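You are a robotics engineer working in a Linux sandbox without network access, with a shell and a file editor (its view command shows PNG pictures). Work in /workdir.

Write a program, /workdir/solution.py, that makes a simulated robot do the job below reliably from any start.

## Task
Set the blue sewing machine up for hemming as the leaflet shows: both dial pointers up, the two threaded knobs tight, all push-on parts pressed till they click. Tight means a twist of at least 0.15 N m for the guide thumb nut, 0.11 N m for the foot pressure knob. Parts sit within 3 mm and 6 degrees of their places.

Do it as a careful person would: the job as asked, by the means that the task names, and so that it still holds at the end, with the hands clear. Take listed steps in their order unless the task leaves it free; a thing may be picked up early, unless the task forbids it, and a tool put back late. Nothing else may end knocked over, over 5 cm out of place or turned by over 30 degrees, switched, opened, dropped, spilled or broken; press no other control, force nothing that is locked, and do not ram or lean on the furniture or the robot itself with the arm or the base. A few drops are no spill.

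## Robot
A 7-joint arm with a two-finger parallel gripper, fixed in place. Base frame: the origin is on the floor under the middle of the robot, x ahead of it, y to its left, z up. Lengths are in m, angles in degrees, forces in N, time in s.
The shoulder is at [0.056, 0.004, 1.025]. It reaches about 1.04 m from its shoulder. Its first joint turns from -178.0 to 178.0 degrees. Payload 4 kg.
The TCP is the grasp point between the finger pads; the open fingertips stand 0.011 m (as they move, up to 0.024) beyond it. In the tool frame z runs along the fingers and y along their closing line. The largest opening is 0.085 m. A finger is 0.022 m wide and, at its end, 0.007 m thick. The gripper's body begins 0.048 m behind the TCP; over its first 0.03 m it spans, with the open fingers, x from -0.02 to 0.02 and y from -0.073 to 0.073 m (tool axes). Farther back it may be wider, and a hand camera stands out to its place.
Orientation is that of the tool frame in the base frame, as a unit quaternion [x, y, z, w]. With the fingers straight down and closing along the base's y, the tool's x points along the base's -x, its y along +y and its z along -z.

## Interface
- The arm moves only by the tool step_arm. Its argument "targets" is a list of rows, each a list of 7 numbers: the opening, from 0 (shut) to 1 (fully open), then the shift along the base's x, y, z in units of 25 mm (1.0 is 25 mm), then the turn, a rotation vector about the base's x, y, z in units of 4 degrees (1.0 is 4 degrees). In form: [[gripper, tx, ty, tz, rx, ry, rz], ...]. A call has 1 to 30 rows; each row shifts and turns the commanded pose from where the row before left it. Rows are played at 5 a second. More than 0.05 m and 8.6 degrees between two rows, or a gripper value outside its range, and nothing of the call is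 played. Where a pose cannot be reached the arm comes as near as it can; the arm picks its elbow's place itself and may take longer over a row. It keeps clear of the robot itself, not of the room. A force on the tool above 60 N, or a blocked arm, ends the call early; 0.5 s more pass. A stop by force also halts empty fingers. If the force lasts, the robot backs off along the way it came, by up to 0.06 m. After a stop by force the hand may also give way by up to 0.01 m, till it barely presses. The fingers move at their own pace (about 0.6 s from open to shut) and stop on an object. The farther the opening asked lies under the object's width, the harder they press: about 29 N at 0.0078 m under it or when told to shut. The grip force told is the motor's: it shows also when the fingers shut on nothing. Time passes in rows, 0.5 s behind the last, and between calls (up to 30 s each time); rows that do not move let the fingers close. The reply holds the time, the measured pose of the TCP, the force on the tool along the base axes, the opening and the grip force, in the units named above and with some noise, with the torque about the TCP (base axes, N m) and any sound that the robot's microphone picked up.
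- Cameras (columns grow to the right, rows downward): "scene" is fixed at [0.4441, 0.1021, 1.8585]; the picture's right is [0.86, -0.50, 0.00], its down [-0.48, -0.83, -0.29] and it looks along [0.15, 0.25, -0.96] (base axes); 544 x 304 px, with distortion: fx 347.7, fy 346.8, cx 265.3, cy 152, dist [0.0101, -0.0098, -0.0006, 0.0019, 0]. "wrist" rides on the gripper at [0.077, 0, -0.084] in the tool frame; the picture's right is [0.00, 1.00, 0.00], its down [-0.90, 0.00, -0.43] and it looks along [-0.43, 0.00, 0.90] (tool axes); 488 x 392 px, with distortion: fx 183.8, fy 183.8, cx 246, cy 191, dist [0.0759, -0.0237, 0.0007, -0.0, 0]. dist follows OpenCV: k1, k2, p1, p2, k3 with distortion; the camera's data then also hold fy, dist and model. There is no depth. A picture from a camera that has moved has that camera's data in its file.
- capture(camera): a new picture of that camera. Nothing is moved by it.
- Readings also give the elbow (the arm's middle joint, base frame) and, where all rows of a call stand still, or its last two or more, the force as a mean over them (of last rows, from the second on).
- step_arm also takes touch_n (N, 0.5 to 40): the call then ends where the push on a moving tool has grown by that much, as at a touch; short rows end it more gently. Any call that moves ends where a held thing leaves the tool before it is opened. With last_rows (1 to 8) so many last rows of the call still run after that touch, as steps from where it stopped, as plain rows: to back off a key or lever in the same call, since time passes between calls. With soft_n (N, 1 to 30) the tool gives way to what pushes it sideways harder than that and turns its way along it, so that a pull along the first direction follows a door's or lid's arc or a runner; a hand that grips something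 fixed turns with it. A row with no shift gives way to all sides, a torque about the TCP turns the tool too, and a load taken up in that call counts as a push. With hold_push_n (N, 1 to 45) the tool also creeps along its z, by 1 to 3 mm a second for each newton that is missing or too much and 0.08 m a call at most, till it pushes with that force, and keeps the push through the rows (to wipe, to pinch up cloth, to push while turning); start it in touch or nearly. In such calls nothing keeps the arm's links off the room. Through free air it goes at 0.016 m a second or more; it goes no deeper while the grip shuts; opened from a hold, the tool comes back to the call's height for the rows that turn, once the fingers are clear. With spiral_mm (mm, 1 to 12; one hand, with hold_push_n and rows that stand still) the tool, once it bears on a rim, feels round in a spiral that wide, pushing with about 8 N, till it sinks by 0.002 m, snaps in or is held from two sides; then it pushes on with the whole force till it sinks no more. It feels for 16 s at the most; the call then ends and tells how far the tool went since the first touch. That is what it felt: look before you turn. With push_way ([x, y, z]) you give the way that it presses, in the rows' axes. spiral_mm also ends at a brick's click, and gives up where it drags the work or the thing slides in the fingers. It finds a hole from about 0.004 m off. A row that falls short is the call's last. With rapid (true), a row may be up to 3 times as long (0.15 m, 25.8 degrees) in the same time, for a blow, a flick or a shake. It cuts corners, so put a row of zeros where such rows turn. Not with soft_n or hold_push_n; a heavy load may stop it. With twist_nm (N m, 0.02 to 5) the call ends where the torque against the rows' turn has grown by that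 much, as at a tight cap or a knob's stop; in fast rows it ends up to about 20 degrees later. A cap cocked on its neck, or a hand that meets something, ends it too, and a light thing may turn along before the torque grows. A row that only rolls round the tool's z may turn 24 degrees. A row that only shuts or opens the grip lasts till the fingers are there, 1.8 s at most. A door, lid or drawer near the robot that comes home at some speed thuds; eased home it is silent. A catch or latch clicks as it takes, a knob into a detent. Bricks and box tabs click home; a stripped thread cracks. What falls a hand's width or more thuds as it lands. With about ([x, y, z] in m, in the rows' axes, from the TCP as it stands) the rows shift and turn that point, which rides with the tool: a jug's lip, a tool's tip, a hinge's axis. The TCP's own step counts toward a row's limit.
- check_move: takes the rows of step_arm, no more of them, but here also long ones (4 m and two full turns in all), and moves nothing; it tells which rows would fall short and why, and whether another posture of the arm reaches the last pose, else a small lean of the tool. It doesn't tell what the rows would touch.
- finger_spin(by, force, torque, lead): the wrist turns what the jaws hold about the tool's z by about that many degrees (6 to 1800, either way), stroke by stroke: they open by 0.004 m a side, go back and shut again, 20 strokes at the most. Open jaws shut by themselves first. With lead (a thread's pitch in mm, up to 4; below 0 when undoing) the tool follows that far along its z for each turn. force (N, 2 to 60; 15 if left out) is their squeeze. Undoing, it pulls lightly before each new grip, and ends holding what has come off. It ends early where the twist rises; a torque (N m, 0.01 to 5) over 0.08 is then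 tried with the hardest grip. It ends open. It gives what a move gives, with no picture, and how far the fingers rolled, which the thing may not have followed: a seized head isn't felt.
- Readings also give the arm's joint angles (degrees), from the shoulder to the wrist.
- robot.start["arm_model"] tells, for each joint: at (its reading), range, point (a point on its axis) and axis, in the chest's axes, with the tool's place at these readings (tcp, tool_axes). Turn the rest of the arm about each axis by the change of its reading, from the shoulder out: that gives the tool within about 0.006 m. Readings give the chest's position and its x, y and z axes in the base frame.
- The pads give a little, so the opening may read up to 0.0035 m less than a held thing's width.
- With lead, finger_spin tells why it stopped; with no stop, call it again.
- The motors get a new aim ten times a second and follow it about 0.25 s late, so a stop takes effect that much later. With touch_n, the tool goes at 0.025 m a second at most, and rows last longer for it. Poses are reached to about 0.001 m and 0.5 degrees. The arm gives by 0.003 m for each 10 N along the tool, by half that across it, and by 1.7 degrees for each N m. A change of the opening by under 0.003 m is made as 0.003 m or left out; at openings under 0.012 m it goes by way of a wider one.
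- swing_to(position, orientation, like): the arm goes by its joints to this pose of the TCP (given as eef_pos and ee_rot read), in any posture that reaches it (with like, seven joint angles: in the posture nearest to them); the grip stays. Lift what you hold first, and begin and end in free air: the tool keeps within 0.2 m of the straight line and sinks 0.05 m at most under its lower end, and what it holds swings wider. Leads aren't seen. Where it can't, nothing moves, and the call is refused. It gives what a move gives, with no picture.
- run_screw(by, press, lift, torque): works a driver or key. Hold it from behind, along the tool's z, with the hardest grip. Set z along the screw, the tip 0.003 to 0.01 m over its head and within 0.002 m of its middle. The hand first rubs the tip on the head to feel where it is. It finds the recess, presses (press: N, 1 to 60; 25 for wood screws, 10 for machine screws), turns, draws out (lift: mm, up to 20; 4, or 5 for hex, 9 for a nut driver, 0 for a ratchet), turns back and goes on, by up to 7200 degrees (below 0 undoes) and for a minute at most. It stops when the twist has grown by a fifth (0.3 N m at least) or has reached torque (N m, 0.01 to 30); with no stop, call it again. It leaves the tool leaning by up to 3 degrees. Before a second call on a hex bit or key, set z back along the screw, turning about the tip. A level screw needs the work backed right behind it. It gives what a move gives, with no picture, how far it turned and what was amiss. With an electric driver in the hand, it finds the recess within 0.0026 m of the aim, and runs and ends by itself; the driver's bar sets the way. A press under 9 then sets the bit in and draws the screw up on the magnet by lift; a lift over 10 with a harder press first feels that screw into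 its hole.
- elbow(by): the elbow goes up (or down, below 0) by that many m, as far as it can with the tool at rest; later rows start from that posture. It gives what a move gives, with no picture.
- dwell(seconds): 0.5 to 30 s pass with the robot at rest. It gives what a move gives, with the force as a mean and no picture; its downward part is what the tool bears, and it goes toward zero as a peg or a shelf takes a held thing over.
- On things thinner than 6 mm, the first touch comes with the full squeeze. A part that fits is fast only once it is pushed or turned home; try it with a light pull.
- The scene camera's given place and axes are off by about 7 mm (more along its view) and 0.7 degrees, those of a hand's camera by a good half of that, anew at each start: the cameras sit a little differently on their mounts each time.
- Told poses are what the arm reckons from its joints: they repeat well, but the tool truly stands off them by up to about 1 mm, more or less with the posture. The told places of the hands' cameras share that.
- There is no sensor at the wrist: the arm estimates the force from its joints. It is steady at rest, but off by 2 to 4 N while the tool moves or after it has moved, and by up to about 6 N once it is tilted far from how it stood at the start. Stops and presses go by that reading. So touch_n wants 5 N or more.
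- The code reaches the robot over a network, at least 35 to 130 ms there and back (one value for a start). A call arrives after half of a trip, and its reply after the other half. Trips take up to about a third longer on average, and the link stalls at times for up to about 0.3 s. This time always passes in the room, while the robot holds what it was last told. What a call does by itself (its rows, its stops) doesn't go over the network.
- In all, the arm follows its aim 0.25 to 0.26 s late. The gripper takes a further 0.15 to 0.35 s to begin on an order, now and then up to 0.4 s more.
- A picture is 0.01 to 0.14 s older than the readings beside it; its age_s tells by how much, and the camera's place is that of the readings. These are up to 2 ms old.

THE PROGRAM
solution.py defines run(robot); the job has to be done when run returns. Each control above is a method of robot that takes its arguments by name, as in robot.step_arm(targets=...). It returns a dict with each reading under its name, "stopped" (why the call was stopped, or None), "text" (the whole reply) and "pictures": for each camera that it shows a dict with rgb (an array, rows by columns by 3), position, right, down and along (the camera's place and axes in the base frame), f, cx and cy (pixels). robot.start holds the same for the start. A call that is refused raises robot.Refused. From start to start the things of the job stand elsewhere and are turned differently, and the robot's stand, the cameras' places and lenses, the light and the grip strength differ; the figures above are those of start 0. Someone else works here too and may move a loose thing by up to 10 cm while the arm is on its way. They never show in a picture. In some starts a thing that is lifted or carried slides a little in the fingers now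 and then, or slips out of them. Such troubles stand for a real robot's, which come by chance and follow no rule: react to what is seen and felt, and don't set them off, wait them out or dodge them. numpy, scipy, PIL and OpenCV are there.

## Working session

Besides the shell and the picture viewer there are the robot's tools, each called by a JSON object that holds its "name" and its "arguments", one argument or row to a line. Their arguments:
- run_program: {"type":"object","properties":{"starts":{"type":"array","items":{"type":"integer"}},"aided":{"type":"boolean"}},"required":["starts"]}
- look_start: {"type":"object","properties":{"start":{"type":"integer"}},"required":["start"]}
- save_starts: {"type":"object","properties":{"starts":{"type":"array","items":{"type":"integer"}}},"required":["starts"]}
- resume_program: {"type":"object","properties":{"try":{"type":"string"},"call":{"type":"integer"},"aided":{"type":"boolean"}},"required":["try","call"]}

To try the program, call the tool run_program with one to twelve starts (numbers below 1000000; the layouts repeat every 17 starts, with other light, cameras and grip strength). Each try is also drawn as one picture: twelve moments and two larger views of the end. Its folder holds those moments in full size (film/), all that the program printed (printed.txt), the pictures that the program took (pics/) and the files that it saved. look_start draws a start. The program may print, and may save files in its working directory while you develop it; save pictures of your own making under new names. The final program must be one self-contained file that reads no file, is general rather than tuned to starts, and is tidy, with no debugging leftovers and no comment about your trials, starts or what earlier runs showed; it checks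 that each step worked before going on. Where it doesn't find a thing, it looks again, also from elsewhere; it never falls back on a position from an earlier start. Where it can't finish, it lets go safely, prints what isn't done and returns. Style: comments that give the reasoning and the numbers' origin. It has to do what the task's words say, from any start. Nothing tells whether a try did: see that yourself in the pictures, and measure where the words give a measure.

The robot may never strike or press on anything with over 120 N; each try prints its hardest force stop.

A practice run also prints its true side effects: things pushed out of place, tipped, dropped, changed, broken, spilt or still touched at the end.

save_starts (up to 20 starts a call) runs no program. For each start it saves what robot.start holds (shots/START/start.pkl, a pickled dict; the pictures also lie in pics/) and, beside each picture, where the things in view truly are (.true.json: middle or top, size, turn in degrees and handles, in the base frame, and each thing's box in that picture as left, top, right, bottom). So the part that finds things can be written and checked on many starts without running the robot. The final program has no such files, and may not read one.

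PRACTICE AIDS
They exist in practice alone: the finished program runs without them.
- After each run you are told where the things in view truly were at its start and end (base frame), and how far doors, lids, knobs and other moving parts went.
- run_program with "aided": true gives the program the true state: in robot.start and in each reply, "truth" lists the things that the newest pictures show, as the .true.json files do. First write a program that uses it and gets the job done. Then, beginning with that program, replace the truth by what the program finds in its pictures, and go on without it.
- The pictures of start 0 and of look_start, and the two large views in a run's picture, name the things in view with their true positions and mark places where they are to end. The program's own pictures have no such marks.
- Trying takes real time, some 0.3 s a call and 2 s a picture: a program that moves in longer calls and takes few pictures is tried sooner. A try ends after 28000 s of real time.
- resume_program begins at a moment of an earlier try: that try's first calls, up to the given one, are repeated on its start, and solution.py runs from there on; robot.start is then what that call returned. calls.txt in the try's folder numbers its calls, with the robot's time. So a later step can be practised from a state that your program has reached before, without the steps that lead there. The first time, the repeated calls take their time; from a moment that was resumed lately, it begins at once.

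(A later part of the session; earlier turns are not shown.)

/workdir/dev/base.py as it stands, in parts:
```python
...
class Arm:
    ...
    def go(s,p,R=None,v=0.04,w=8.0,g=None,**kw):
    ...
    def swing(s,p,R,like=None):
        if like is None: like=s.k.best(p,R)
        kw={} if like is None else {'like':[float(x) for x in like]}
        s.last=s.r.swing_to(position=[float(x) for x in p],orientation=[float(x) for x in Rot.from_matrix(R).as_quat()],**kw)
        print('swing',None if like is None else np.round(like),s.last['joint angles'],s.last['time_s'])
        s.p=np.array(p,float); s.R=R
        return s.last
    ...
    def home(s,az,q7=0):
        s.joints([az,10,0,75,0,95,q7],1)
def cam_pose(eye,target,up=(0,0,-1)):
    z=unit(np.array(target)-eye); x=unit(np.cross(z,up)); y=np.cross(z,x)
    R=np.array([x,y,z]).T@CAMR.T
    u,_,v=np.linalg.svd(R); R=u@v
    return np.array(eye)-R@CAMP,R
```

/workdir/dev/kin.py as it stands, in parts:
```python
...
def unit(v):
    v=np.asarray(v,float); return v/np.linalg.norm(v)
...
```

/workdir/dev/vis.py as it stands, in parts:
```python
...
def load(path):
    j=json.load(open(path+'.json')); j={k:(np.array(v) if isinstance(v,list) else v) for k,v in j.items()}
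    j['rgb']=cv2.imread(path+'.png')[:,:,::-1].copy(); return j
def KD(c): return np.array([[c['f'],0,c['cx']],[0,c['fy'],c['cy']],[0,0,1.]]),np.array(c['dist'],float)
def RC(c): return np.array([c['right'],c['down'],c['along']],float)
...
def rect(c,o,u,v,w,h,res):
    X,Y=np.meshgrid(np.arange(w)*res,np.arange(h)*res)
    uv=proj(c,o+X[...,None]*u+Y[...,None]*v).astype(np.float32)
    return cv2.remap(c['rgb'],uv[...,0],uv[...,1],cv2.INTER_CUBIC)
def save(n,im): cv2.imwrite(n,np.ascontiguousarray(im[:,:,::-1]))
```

View /workdir/v/r0.png

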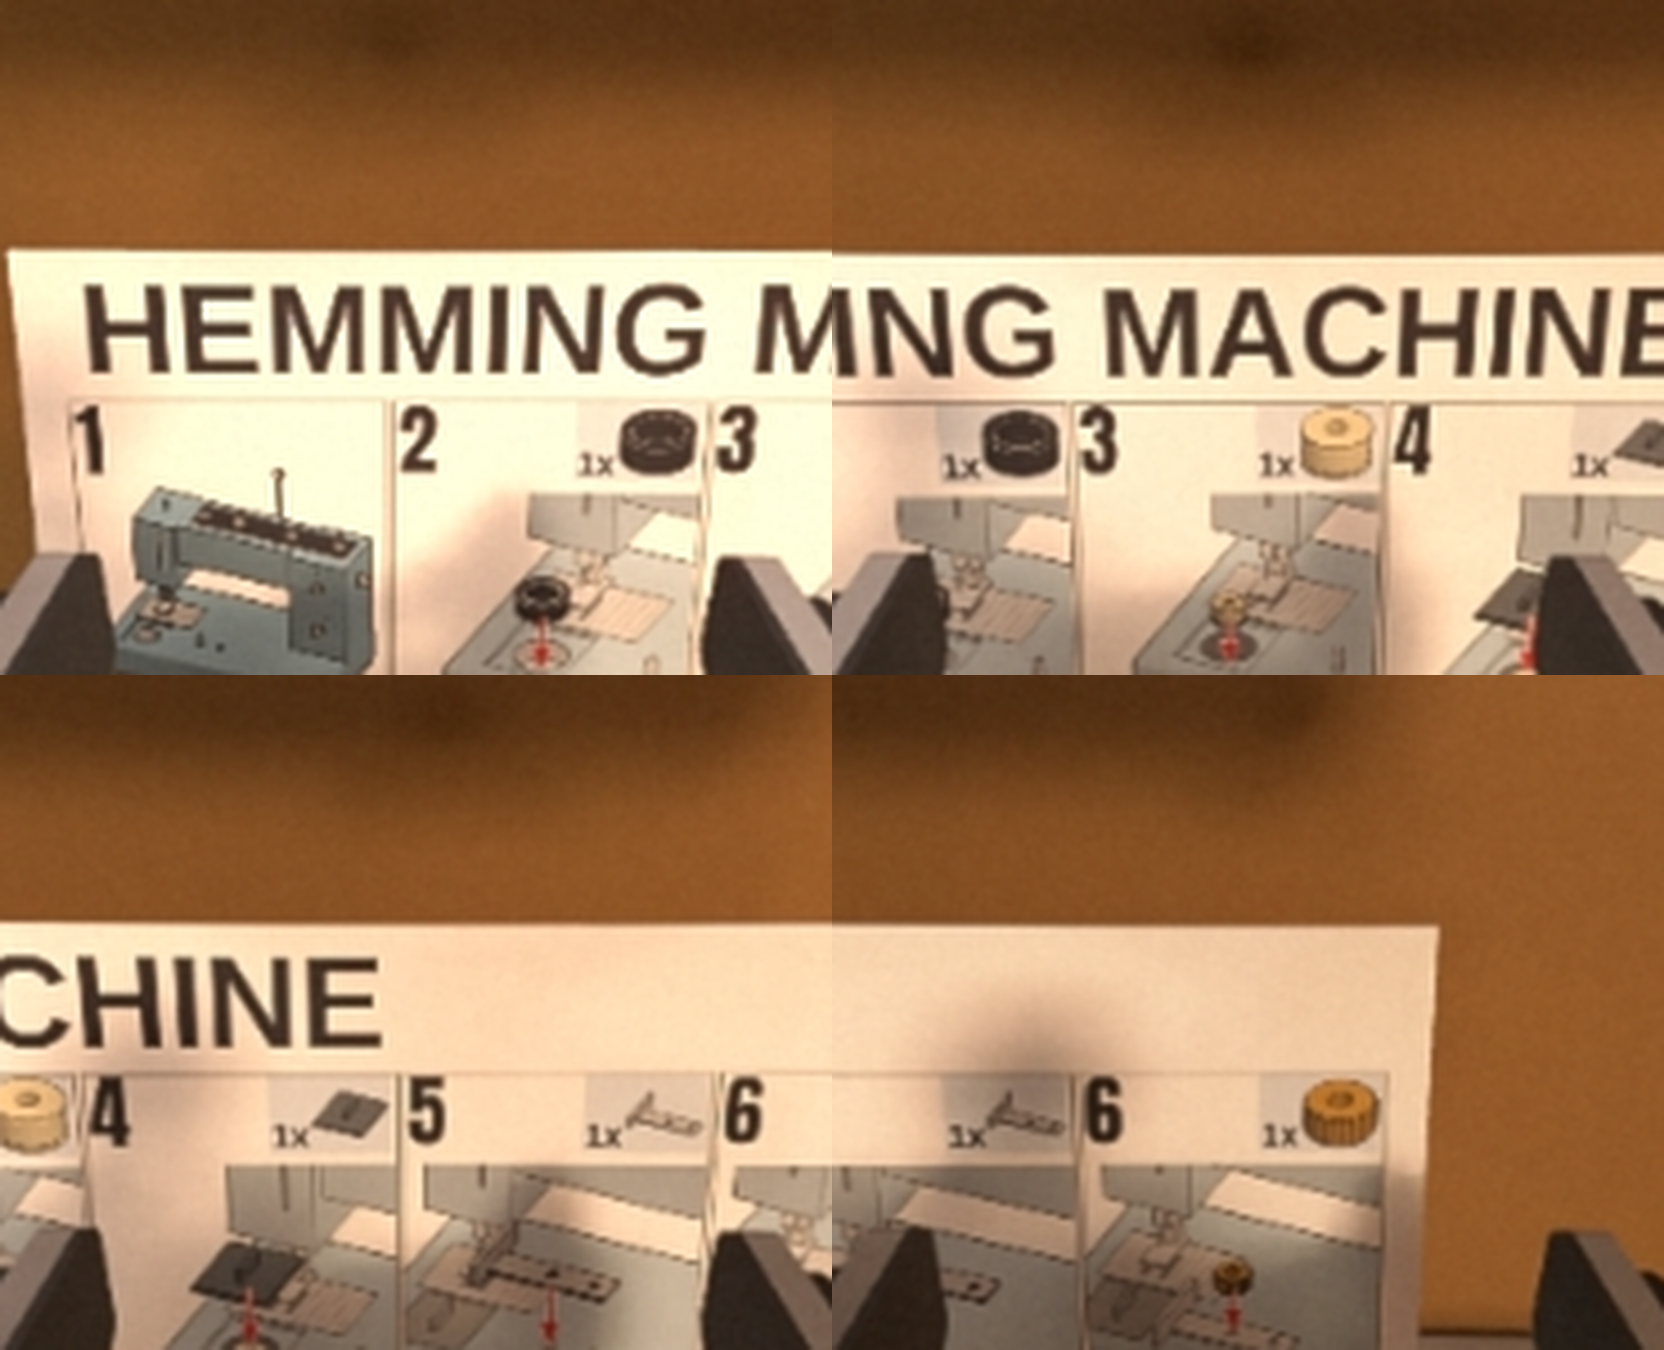

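View /workdir/v/r1.png

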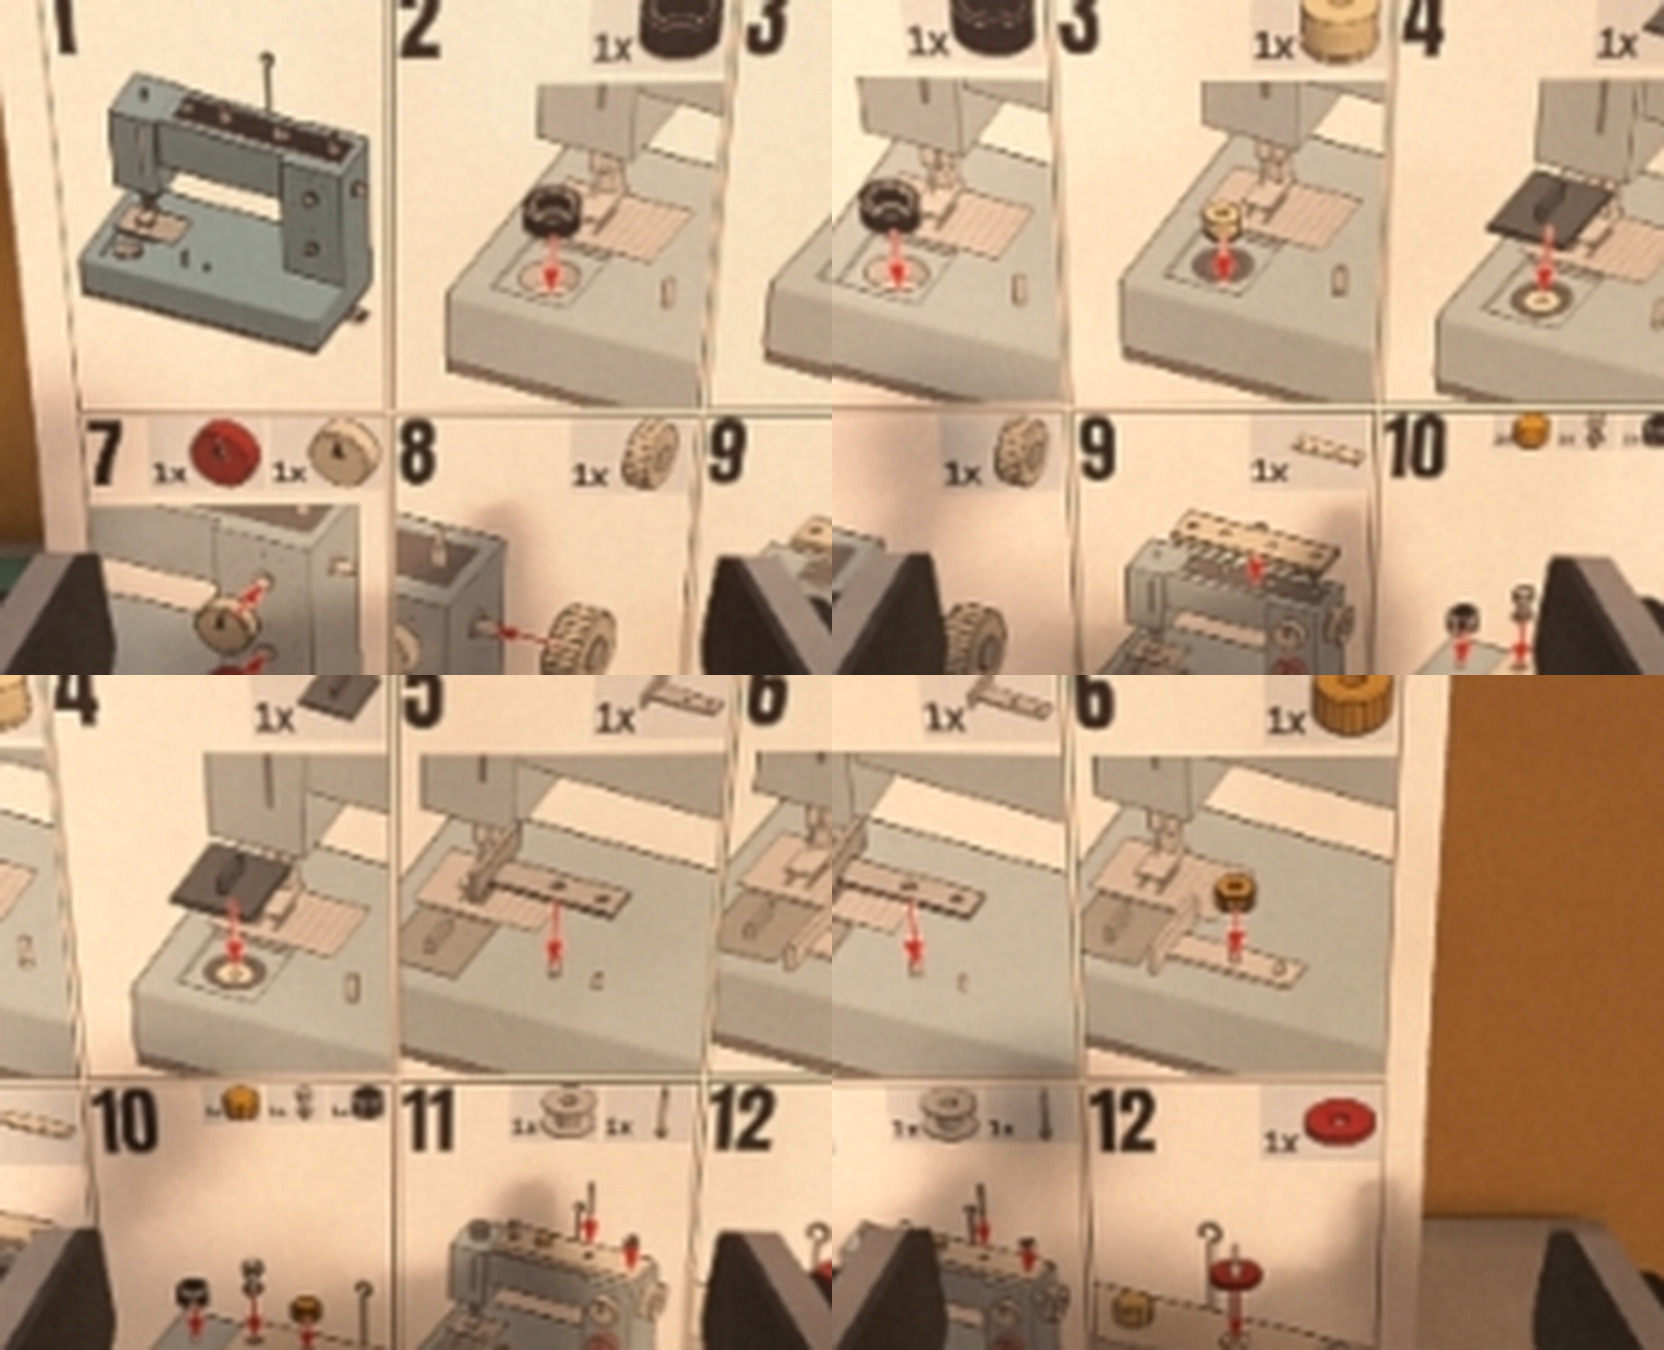

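View /workdir/v/r2.png

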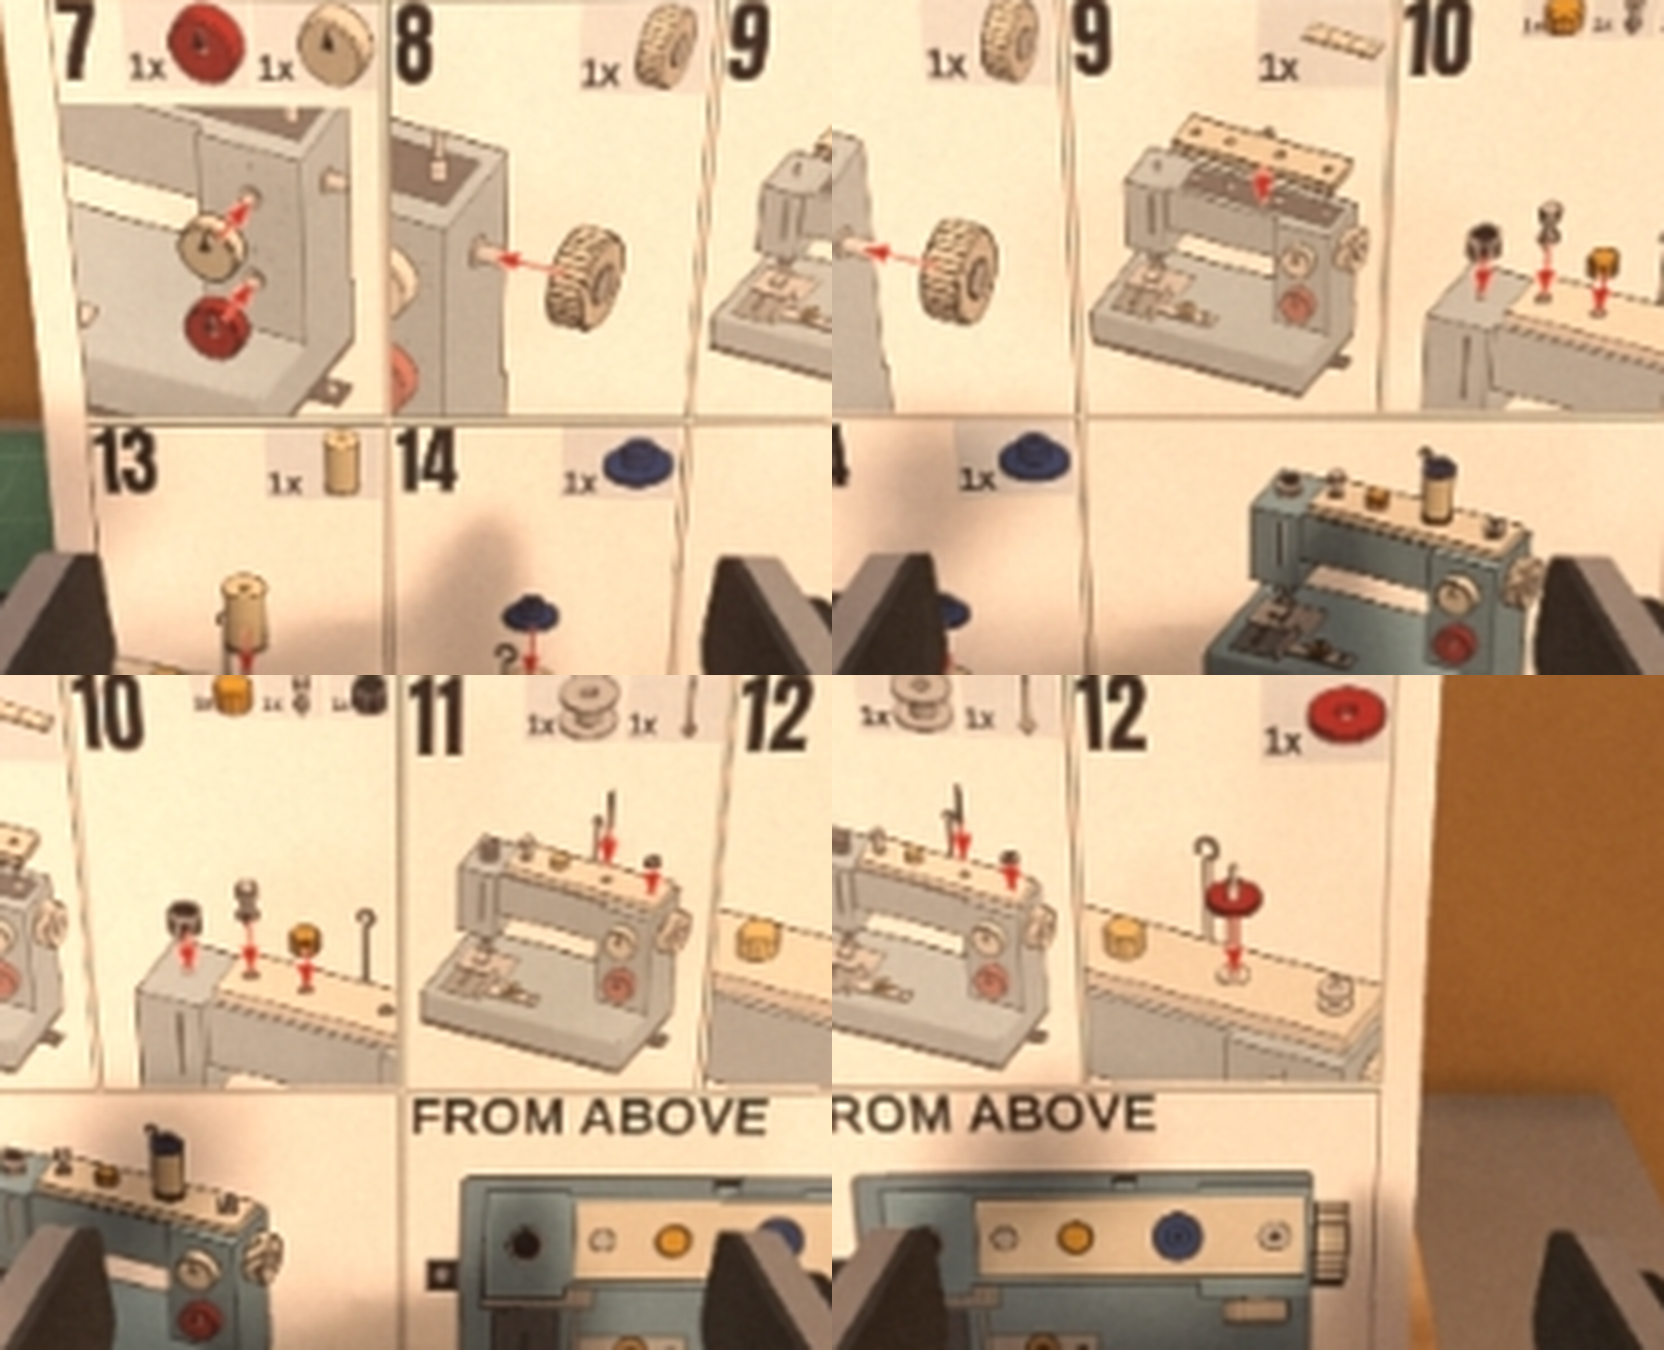

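```bash
cd /workdir
cat > dev/e1.py <<'EOF'
def down(az):
    x=np.array([np.cos(np.radians(az)),np.sin(np.radians(az)),0]); z=np.array([0,0,-1.])
    return np.array([x,np.cross(z,x),z]).T
def run(robot):
    a=Arm(robot)
    c=np.array([0.53,0.30,0.0]); ux=unit([1,-1,0]); uy=unit([1,1,0]); uz=np.array([0,0,1.])
    M=lambda x,y,z: c+x*ux+y*uy+z*uz
    cap=lambda: robot.capture(camera='wrist')
    a.home(20,-100)
    for az in (-125,-45,45,135,-160):
        R=down(az)
        for i,x in enumerate((-0.07,0.05,0.17)):
            if i==0: a.swing(M(x,0.02,1.07),R)
            else: a.go(M(x,0.02,1.07),R)
            cap(); print(az,x,a.last['joint angles'])
    a.go(M(0.1,-0.1,1.07),down(-160))
    a.go(M(0.15,-0.1,0.9),down(-160)); cap()
    a.go(M(0.05,-0.1,0.9),down(-160)); cap()
    a.go(M(-0.07,-0.1,0.9),down(-160)); cap()
    a.go(M(-0.07,-0.07,0.82),down(-160)); cap()
    a.go(M(0.0,-0.07,0.82),down(-160)); cap()
    a.go(M(0.0,-0.07,0.82),g=0.4); a.go(a.p,v=1); cap()
    a.go(M(0.0,-0.07,0.82),g=0); a.go(a.p,v=1); cap()
    a.go(M(0.0,-0.12,1.07),g=1)
    first=True
    for eye,t in [(M(0.16,-0.14,1.08),M(0.16,0,0.88)),(M(0.16,-0.13,1.0),M(0.16,0,0.86)),(M(0.05,-0.15,1.0),M(0.05,0,0.86)),(M(-0.06,-0.15,1.0),M(-0.06,0,0.86)),(M(0.16,-0.14,1.08),M(0.16,0,0.88)),
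                  (M(0.33,-0.1,1.05),M(0.2,0,0.9)),(M(0.36,-0.03,1.0),M(0.2,0.04,0.9))]:
        p,R=cam_pose(eye,t,(0,0,1))
        if first: a.swing(p+[0,0,0.08],R); first=False
        a.go(p,R); cap(); print(a.last['joint angles'])
    robot.capture(camera='scene')
EOF
cat dev/kin.py dev/base.py dev/e1.py > solution.py
```

```text
(no output)
```

{"name": "run_program", "arguments": {
  "starts": [0]
}}

```text
start 0: the program ran to its end; ended at 71 s after 65 calls; force stops 0; side effects: none; picture: runs/010_start0/film.png
truly, at the start (base frame, m): bobbin case middle [0.5, 0.193, 0.747], turned -52.0 degrees; wound bobbin middle [0.316, 0.232, 0.746], turned -114.0 degrees; hem guide middle [0.282, 0.324, 0.748], turned -43.0 degrees; top cover middle [0.442, 0.152, 0.746], turned -45.0 degrees; spool felt middle [0.361, 0.395, 0.754], turned -45.0 degrees; hemming thread spool middle [0.757, 0.159, 0.768], turned -158.0 degrees; bare steel bobbin middle [0.621, 0.072, 0.746], turned 153.0 degrees; bobbin cover middle [0.314, 0.442, 0.758], turned -45.0 degrees; guide thumb nut middle [0.614, 0.414, 0.745], turned -27.0 degrees; stitch dial middle [0.649, 0.008, 0.749], turned -11.0 degrees; length dial middle [0.703, 0.099, 0.749], turned -109.0 degrees; small handwheel middle [0.825, 0.207, 0.751], turned 77.0 degrees; foot pressure knob middle [0.366, 0.284, 0.749], turned -101.0 degrees; thread guide post middle [0.356, 0.491, 0.766], turned -45.0 degrees; tension wheel middle [0.35, 0.156, 0.747], turned 55.0 degrees; spool pin middle [0.406, 0.442, 0.791], turned -45.0 degrees
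truly, at the end (base frame, m): bobbin case middle [0.5, 0.193, 0.747], turned -52.0 degrees; wound bobbin middle [0.316, 0.232, 0.746], turned -114.0 degrees; hem guide middle [0.282, 0.324, 0.748], turned -43.0 degrees; top cover middle [0.442, 0.152, 0.746], turned -45.0 degrees; spool felt middle [0.361, 0.395, 0.754], turned -45.0 degrees; hemming thread spool middle [0.757, 0.159, 0.768], turned -158.0 degrees; bare steel bobbin middle [0.621, 0.072, 0.746], turned 153.0 degrees; bobbin cover middle [0.314, 0.442, 0.758], turned -45.0 degrees; stitch dial middle [0.649, 0.008, 0.749], turned -11.0 degrees; length dial middle [0.703, 0.099, 0.749], turned -109.0 degrees; small handwheel middle [0.825, 0.207, 0.751], turned 77.0 degrees; foot pressure knob middle [0.366, 0.284, 0.749], turned -101.0 degrees; thread guide post middle [0.356, 0.491, 0.766], turned -45.0 degrees; tension wheel middle [0.35, 0.156, 0.747], turned 55.0 degrees; spool pin middle [0.406, 0.442, 0.791], turned -45.0 degrees; spool cap middle [0.704, 0.391, 0.747], turned 150.0 degrees
, 106.1]
135 0.17 [17.0, 53.3, -3.4, 17.9, 2.5, 108.9, 117.1]
swing [ 29.  39. -26.  49.  16.  95. 151.] [29.0, 39.3, -26.9, 49.1, 16.8, 94.6, 150.9] 36.2
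-160 -0.07 [29.0, 39.3, -26.9, 49.1, 16.8, 94.6, 150.9]
-160 0.05 [19.1, 43.6, -26.4, 40.8, 17.7, 98.3, 163.7]
-160 0.17 [12.4, 56.5, -44.6, 16.1, 38.9, 111.4, 175.4]
swing [-32.  17. -23. 120. -87.  41. 127.] [-34.3, 17.3, -24.9, 120.4, -86.5, 40.8, 127.6] 61.8
[-31.4, 28.4, -23.2, 126.5, -104.5, 39.5, 153.9]
[-15.2, 44.8, -3.0, 128.5, -119.5, 63.1, 174.9]
STOP None time_s: 65.7
eef_pos: [0.5132, 0.1896, 0.9007]
ee_rot: [0.748, 0.31, 0.542, -0.225]
wrist_force: [0.4, 1.3, -1.2]
torque: [0.14, 0.02, -0.29]
finger_gap: 0.0851
finger_force: 0.0
joint angles: [16.1, 51.6, 28.2, 145.0, -129.7, 96.7, 175.5]
elbow: [0.38, 0.086, 1.2839]
out of reach, approached as far as the arm can: row 3 (row 3: joint 4, 7 at its end (1 is at the shoulder); short by 0.016 m and 1.0 degrees)
joints allow a turn about the tool's z of: [360.0, -10.0]
chest position: [0.0002, -0.0, 1.0247]
chest axes: [[1.0, 0.0001, 0.0], [-0.0001, 1.0, 0.0], [0.0, 0.0, 1.0]]
[16.1, 51.6, 28.2, 145.0, -129.7, 96.7, 175.5]
STOP None time_s: 66.5
eef_pos: [0.5117, 0.1913, 0.9004]
ee_rot: [0.747, 0.309, 0.543, -0.225]
wrist_force: [0.9, 2.9, -0.2]
torque: [0.0, 0.07, -0.4]
finger_gap: 0.0851
finger_force: 0.0
joint angles: [16.3, 51.8, 27.9, 145.2, -130.0, 97.0, 175.7]
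elbow: [0.3811, 0.087, 1.283]
out of reach, approached as far as the arm can: row 1 (row 1: joint 4, 7 at its end (1 is at the shoulder); short by 0.03 m and 0.0 degrees)
joints allow a turn about the tool's z of: [360.0, -10.0]
chest position: [0.0002, -0.0, 1.0247]
chest axes: [[1.0, 0.0, 0.0], [0.0, 1.0, 0.0], [0.0, 0.0, 1.0]]
[16.3, 51.8, 27.9, 145.2, -130.0, 97.0, 175.7]
[15.1, 29.9, 39.6, 127.1, -102.4, 69.1, 143.1]
[-14.4, 75.5, 23.5, 32.0, -84.8, 116.9, 117.5]
STOP None time_s: 71.2
eef_pos: [0.6969, 0.0626, 0.9447]
ee_rot: [0.505, 0.608, 0.389, -0.474]
wrist_force: [-1.3, 1.2, -1.1]
torque: [0.02, 0.0, -0.17]
finger_gap: 0.0851
finger_force: 0.0
joint angles: [-17.7, 85.0, 9.1, 12.1, -78.9, 117.3, 105.5]
elbow: [0.4579, -0.1329, 1.06]
out of reach, approached as far as the arm can: row 1 (row 1: joint 6 at its end (1 is at the shoulder); short by 0.008 m and 2.0 degrees)
joints allow a turn about the tool's z of: [280.0, -70.0]
chest position: [0.0002, -0.0, 1.0247]
chest axes: [[1.0, 0.0, 0.0], [0.0, 1.0, 0.0], [0.0, 0.0, 1.0]]
[-17.7, 85.0, 9.1, 12.1, -78.9, 117.3, 105.5]
```

```bash
cd /workdir; cat > dev/sheet.py <<'EOF'
import sys,cv2,glob,numpy as np,os
# sheet.py run cols scale idx...   (idx into the sorted wrist pictures; crop via env CROP=l,t,r,b)
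run,cols,sc=sys.argv[1],int(sys.argv[2]),float(sys.argv[3])
d=glob.glob(f'runs/{run}*')[0]
f=sorted(glob.glob(d+'/pics/*wrist.png'),key=lambda x:int(os.path.basename(x).split('_')[0]))
idx=[]
for a in sys.argv[4:]:
    if ':' in a:
        l,h=a.split(':'); idx+=list(range(len(f)))[int(l) if l else None:int(h) if h else None]
    else: idx.append(int(a))
l,t,r,b=map(int,os.environ.get('CROP','0,0,488,300').split(','))
ims=[]
for i in idx:
    im=cv2.resize(cv2.imread(f[i])[t:b,l:r],None,fx=sc,fy=sc,interpolation=cv2.INTER_CUBIC)
    ims.append(cv2.putText(im,f'{i}/{os.path.basename(f[i])[:-10]}',(3,15),0,0.5,(0,255,0),1))
while len(ims)%cols: ims.append(ims[0]*0)
cv2.imwrite('v/a.png',np.vstack([np.hstack(ims[i:i+cols]) for i in range(0,len(ims),cols)])); print(len(f))
EOF
python3 dev/sheet.py 010 3 1.1 16:30
```

```text
30
```

View /workdir/v/a.png

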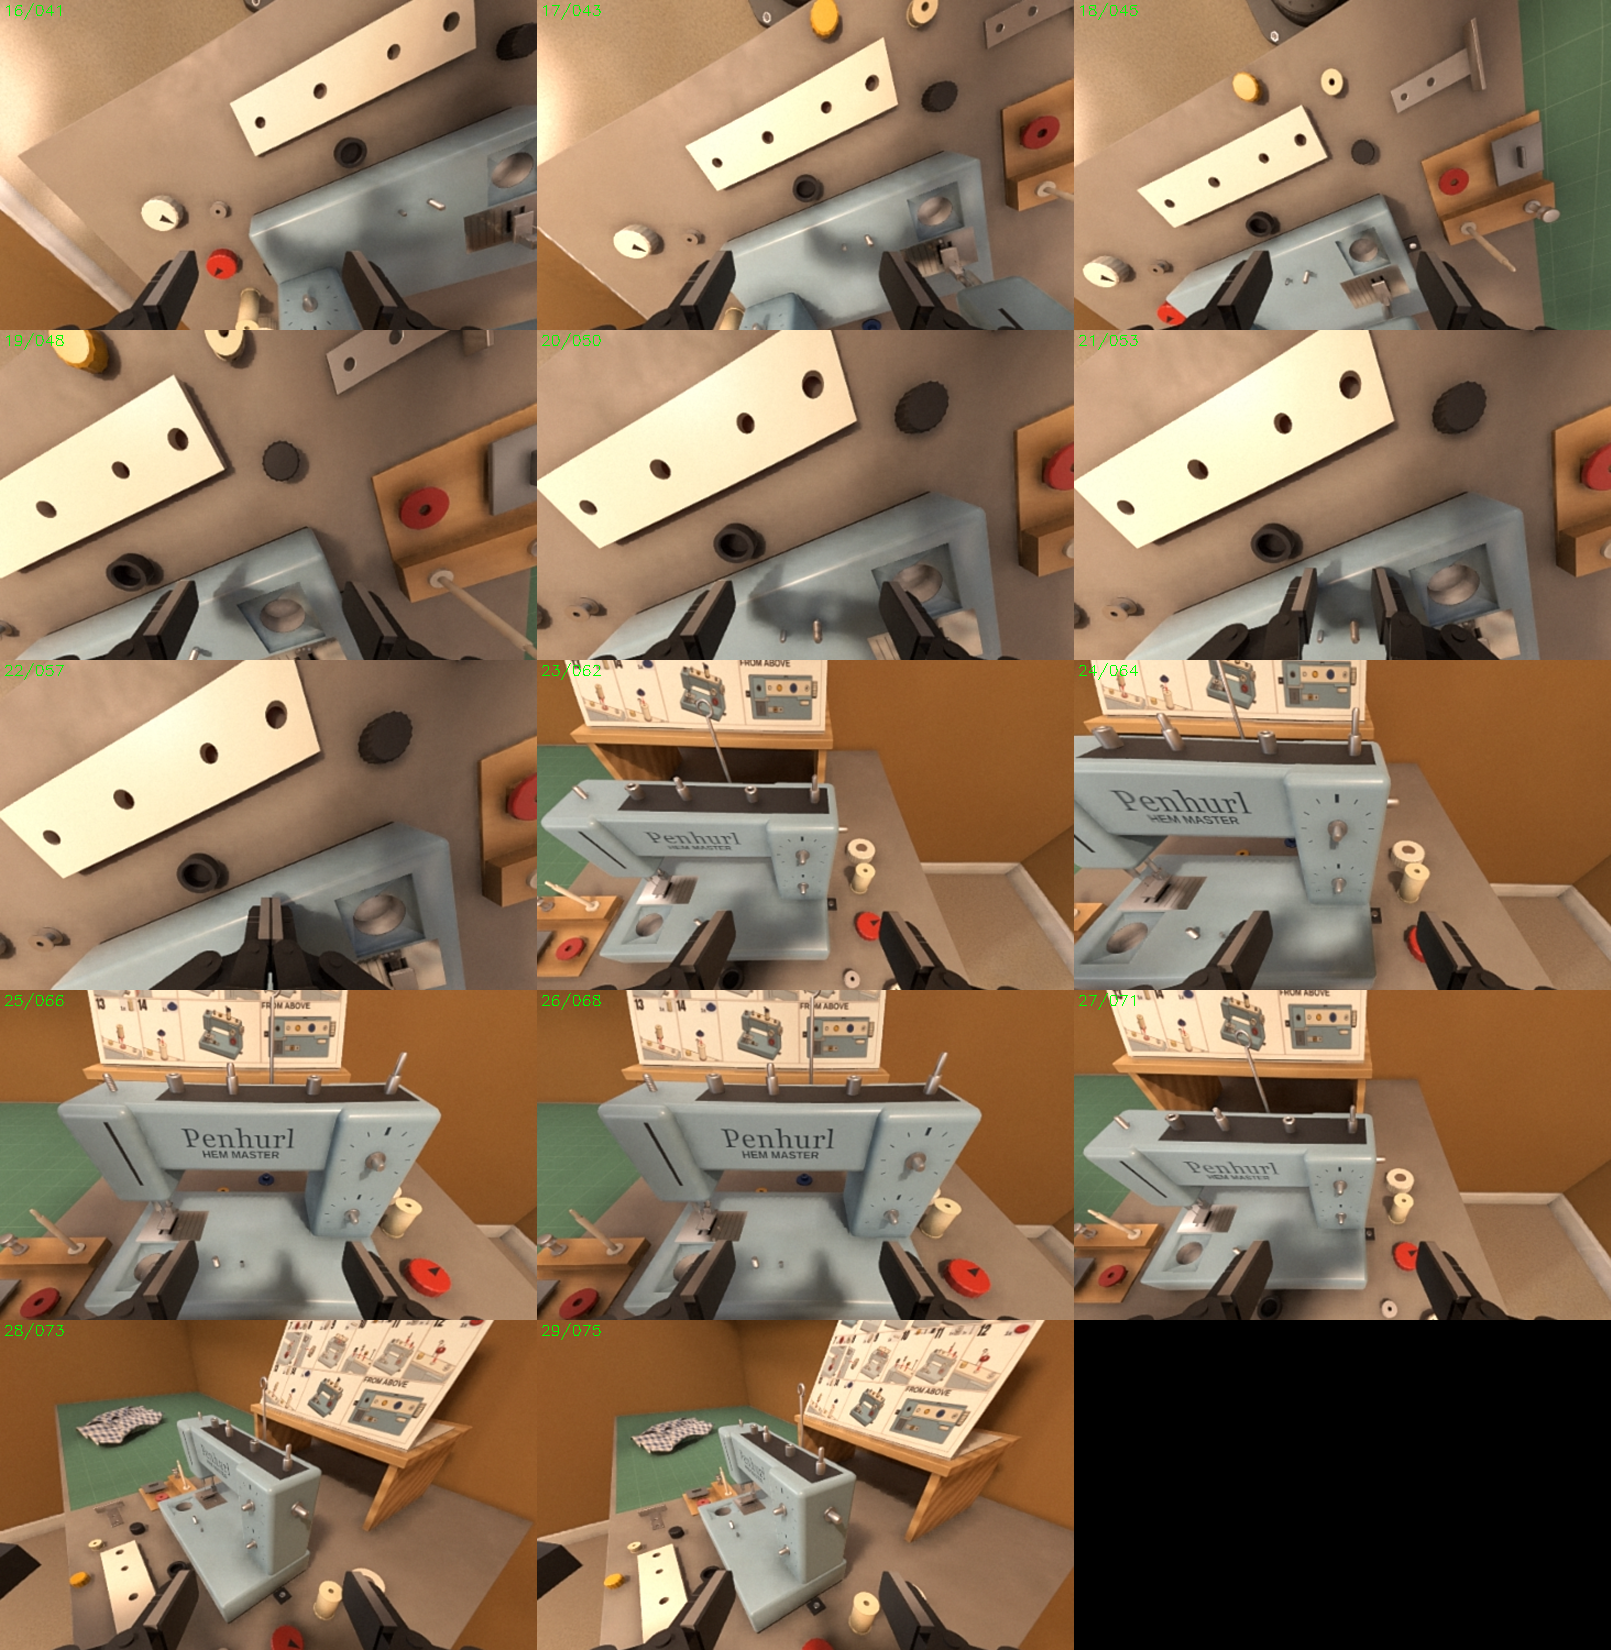

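```bash
cd /workdir; cat > dev/ba.py <<'EOF'
import sys,glob,os,pickle; sys.path.insert(0,'dev')
from vis import *
from scipy.optimize import least_squares
from scipy.spatial.transform import Rotation as Rot
def loadrun(run,cam='wrist'):
    d=glob.glob(f'runs/{run}*')[0]
    f=sorted(glob.glob(d+f'/pics/*{cam}.png'),key=lambda x:int(os.path.basename(x).split('_')[0]))
    return [load(x[:-4]) for x in f]
def fix(c,x):
    c=dict(c); R=RC(c); u,_,v=np.linalg.svd(R); R=u@v
    c['position']=c['position']+x[:3]@R
    R=Rot.from_rotvec(x[3:6]).as_matrix().T@R
    c['right'],c['down'],c['along']=R; return c
def calib(cs):
    sift=cv2.SIFT_create(1500,contrastThreshold=0.02); F=[]
    for c in cs:
        g=cv2.cvtColor(c['rgb'],cv2.COLOR_RGB2GRAY); m=np.zeros_like(g); m[:228]=255; m[:300,190:300]=255
        k,d=sift.detectAndCompute(g,m); K,D=KD(c)
        uv=np.array([p.pt for p in k])-0.25
        n=cv2.undistortPoints(uv.reshape(-1,1,2),K,D).reshape(-1,2); F.append((np.c_[n,np.ones(len(n))],d))
    I=[];J=[];A=[];B=[]
    for i in range(len(cs)):
        for j in range(i):
            if np.linalg.norm(cs[i]['position']-cs[j]['position'])<0.03: continue
            for m,n in cv2.BFMatcher().knnMatch(F[i][1],F[j][1],k=2):
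                if m.distance<0.7*n.distance: I.append(i);J.append(j);A.append(F[i][0][m.queryIdx]);B.append(F[j][0][m.trainIdx])
    I,J,A,B=map(np.array,(I,J,A,B))
    def res(x,s):
        cc=[fix(c,x) for c in cs]; R=np.array([RC(c) for c in cc]); P=np.array([c['position'] for c in cc])
        a=np.einsum('ni,nij->nj',A[s],R[I[s]]); b=np.einsum('ni,nij->nj',B[s],R[J[s]]); t=P[J[s]]-P[I[s]]
        la=np.einsum('nij,nj->ni',R[I[s]],np.cross(t,b)); lb=np.einsum('nij,nj->ni',R[J[s]],np.cross(t,a))
        return 183.8*np.sum(a*np.cross(t,b),1)/np.sqrt((la[:,:2]**2).sum(1)+(lb[:,:2]**2).sum(1))
    x=np.zeros(6); al=np.ones(len(I),bool)
    for th in (6,2,1):
        s=np.abs(res(x,al))<th
        r=least_squares(res,x,args=(s,),loss='cauchy',f_scale=0.3,x_scale=1e-3); x=r.x
        print(s.sum(),len(s),np.round(x[:3]*1e3,2),np.round(np.degrees(x[3:]),2),np.median(np.abs(r.fun)))
    return x
if __name__=='__main__':
    cs=loadrun('010')[1:]; x=calib(cs); np.save('dev/mount0.npy',x)
    calib(cs[:15]); calib(cs[15:])
EOF
python3 dev/ba.py
```

```text
3508 6721 [-0.01 -2.21 -0.85] [-0.26  0.27 -0.36] 0.2851063712114883
3106 6721 [ 0.01 -2.28 -0.88] [-0.27  0.27 -0.36] 0.24331210161666478
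2793 6721 [-0.02 -2.26 -0.9 ] [-0.28  0.27 -0.36] 0.21266531439971867
1546 2437 [  0.15 -14.9   27.35] [-0.12  0.24 -0.33] 0.330637604450859
1366 2437 [  0.13 -14.15  25.62] [-0.13  0.24 -0.33] 0.2667935013111634
1230 2437 [  0.14 -13.64  24.64] [-0.14  0.24 -0.34] 0.2309207296669164
1290 1854 [ 3.07 -0.89  0.24] [-0.27  0.18 -0.41] 0.16829844089729207
1225 1854 [ 3.11 -0.89  0.22] [-0.27  0.18 -0.4 ] 0.15446308360470995
1157 1854 [ 3.19 -0.94  0.18] [-0.29  0.18 -0.4 ] 0.14149141741508986
```

```bash
cd /workdir; cat > dev/meas.py <<'EOF'
import sys; sys.path.insert(0,'dev')
from ba import *
def frame(x,y,deg):
    a=np.radians(deg); return np.array([x,y,0.]),np.array([[np.cos(a),np.sin(a),0],[-np.sin(a),np.cos(a),0],[0,0,1]])
def plane(c,F,axis,val,r1,r2,res):
    o,B=F; i,j={2:(0,1),1:(0,2),0:(1,2)}[axis]
    O=o+B[axis]*val+B[i]*r1[0]+B[j]*r2[1]
    return rect(c,O,B[i],-B[j],int((r1[1]-r1[0])/res),int((r2[1]-r2[0])/res),res)
def grid(im,r1,r2,res,step=0.01,lab=2):
    im=np.ascontiguousarray(im.astype(np.uint8)); ov=im.copy()
    for k in range(int(np.ceil(r1[0]/step)),int(r1[1]/step)+1):
        x=int(round((k*step-r1[0])/res)); cv2.line(ov,(x,0),(x,im.shape[0]),(0,255,0),1)
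        if k%lab==0: cv2.putText(im,str(round(k*step*1000)),(x+1,10),0,0.35,(255,255,0),1); cv2.putText(ov,str(round(k*step*1000)),(x+1,10),0,0.35,(255,255,0),1)
    for k in range(int(np.ceil(r2[0]/step)),int(r2[1]/step)+1):
        y=int(round((r2[1]-k*step)/res)); cv2.line(ov,(0,y),(im.shape[1],y),(0,255,0),1)
        if k%lab==0: cv2.putText(im,str(round(k*step*1000)),(1,y-1),0,0.35,(255,255,0),1); cv2.putText(ov,str(round(k*step*1000)),(1,y-1),0,0.35,(255,255,0),1)
    return cv2.addWeighted(im,0.8,ov,0.2,0)
def sweep(cs,F,axis,vals,r1,r2,res=0.0005):
    out=[]
    for v in vals:
        ims=[cv2.cvtColor(plane(c,F,axis,v,r1,r2,res),cv2.COLOR_RGB2GRAY).astype(np.float32) for c in cs]
        ims=[i-cv2.GaussianBlur(i,(0,0),6) for i in ims]; ims=[i/np.linalg.norm(i) for i in ims]
        out.append(np.linalg.norm(np.mean(ims,0))**2)
    k=int(np.argmax(out)); return round(vals[k],5),round(float(out[k]),3)
X0=np.load('dev/mount0.npy'); C=[fix(c,X0) for c in loadrun('010')]
EOF
python3 -c "
import sys; sys.path.insert(0,'dev')
from meas import *
F=frame(0.53,0.30,-45)
top=[C[i] for i in (1,2,3,5,6,7,8,9,10,11,13,14,15)]
print('top',sweep(top,F,2,np.arange(0.92,0.96,0.0005),(-0.04,0.01),(0.01,0.08)))
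print('plate',sweep([C[i] for i in (16,17,18,24,25)],F,2,np.arange(0.76,0.80,0.0005),(-0.06,-0.02),(0.0,0.05)))
print('front',sweep([C[i] for i in (23,24,25,27)],F,1,np.arange(-0.01,0.04,0.0005),(0.0,0.1),(0.87,0.91)))
print('col',sweep([C[i] for i in (23,24,25,27,28)],F,1,np.arange(-0.01,0.04,0.0005),(0.125,0.185),(0.9,0.925)))
r1,r2=(-0.13,0.24),(-0.09,0.14); res=0.0003
a=grid(np.median([plane(c,F,2,0.94,r1,r2,res) for c in top],0),r1,r2,res)
b=grid(np.median([plane(C[i],F,2,0.78,r1,r2,res) for i in (16,17,18,23,24,25,27)],0),r1,r2,res)
save('v/a.png',np.vstack([a[130:500],b[200:]]))
"
```

```text
top (np.float64(0.9445), 0.541)
plate (np.float64(0.7945), 0.512)
front (np.float64(0.0135), 0.834)
col (np.float64(0.004), 0.613)
```

View /workdir/v/a.png

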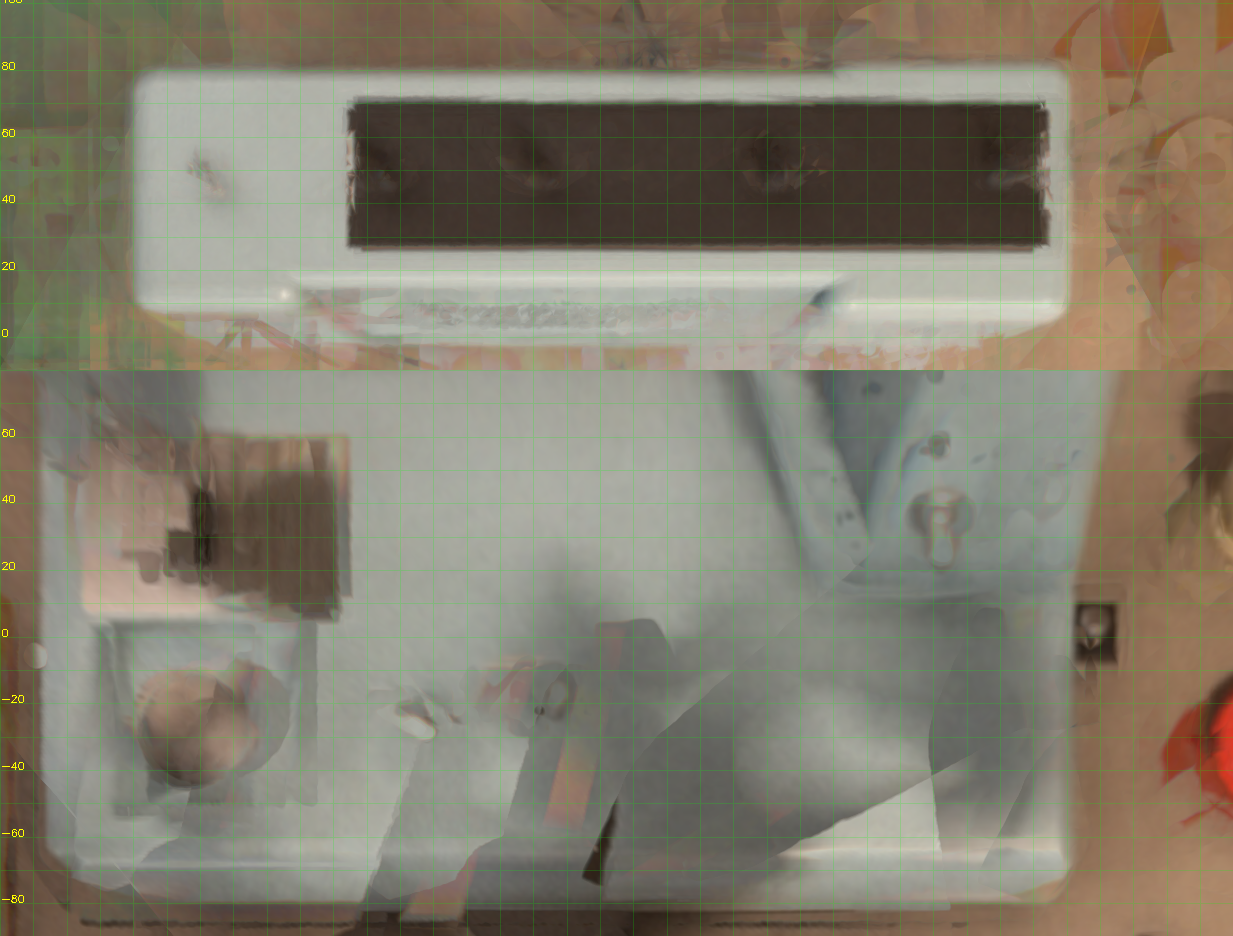

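```bash
cd /workdir; python3 -c "
import sys; sys.path.insert(0,'dev')
from meas import *
F=frame(0.53,0.30,-45)
r1,r2=(-0.115,0.03),(-0.085,0.06); res=0.00027
ims=[grid(plane(C[i],F,2,0.79,r1,r2,res),r1,r2,res) for i in (16,17,18,19,22,24)]
save('v/a.png',np.vstack([np.hstack(ims[:3]),np.hstack(ims[3:])]))
"
```

```text
(no output)
```

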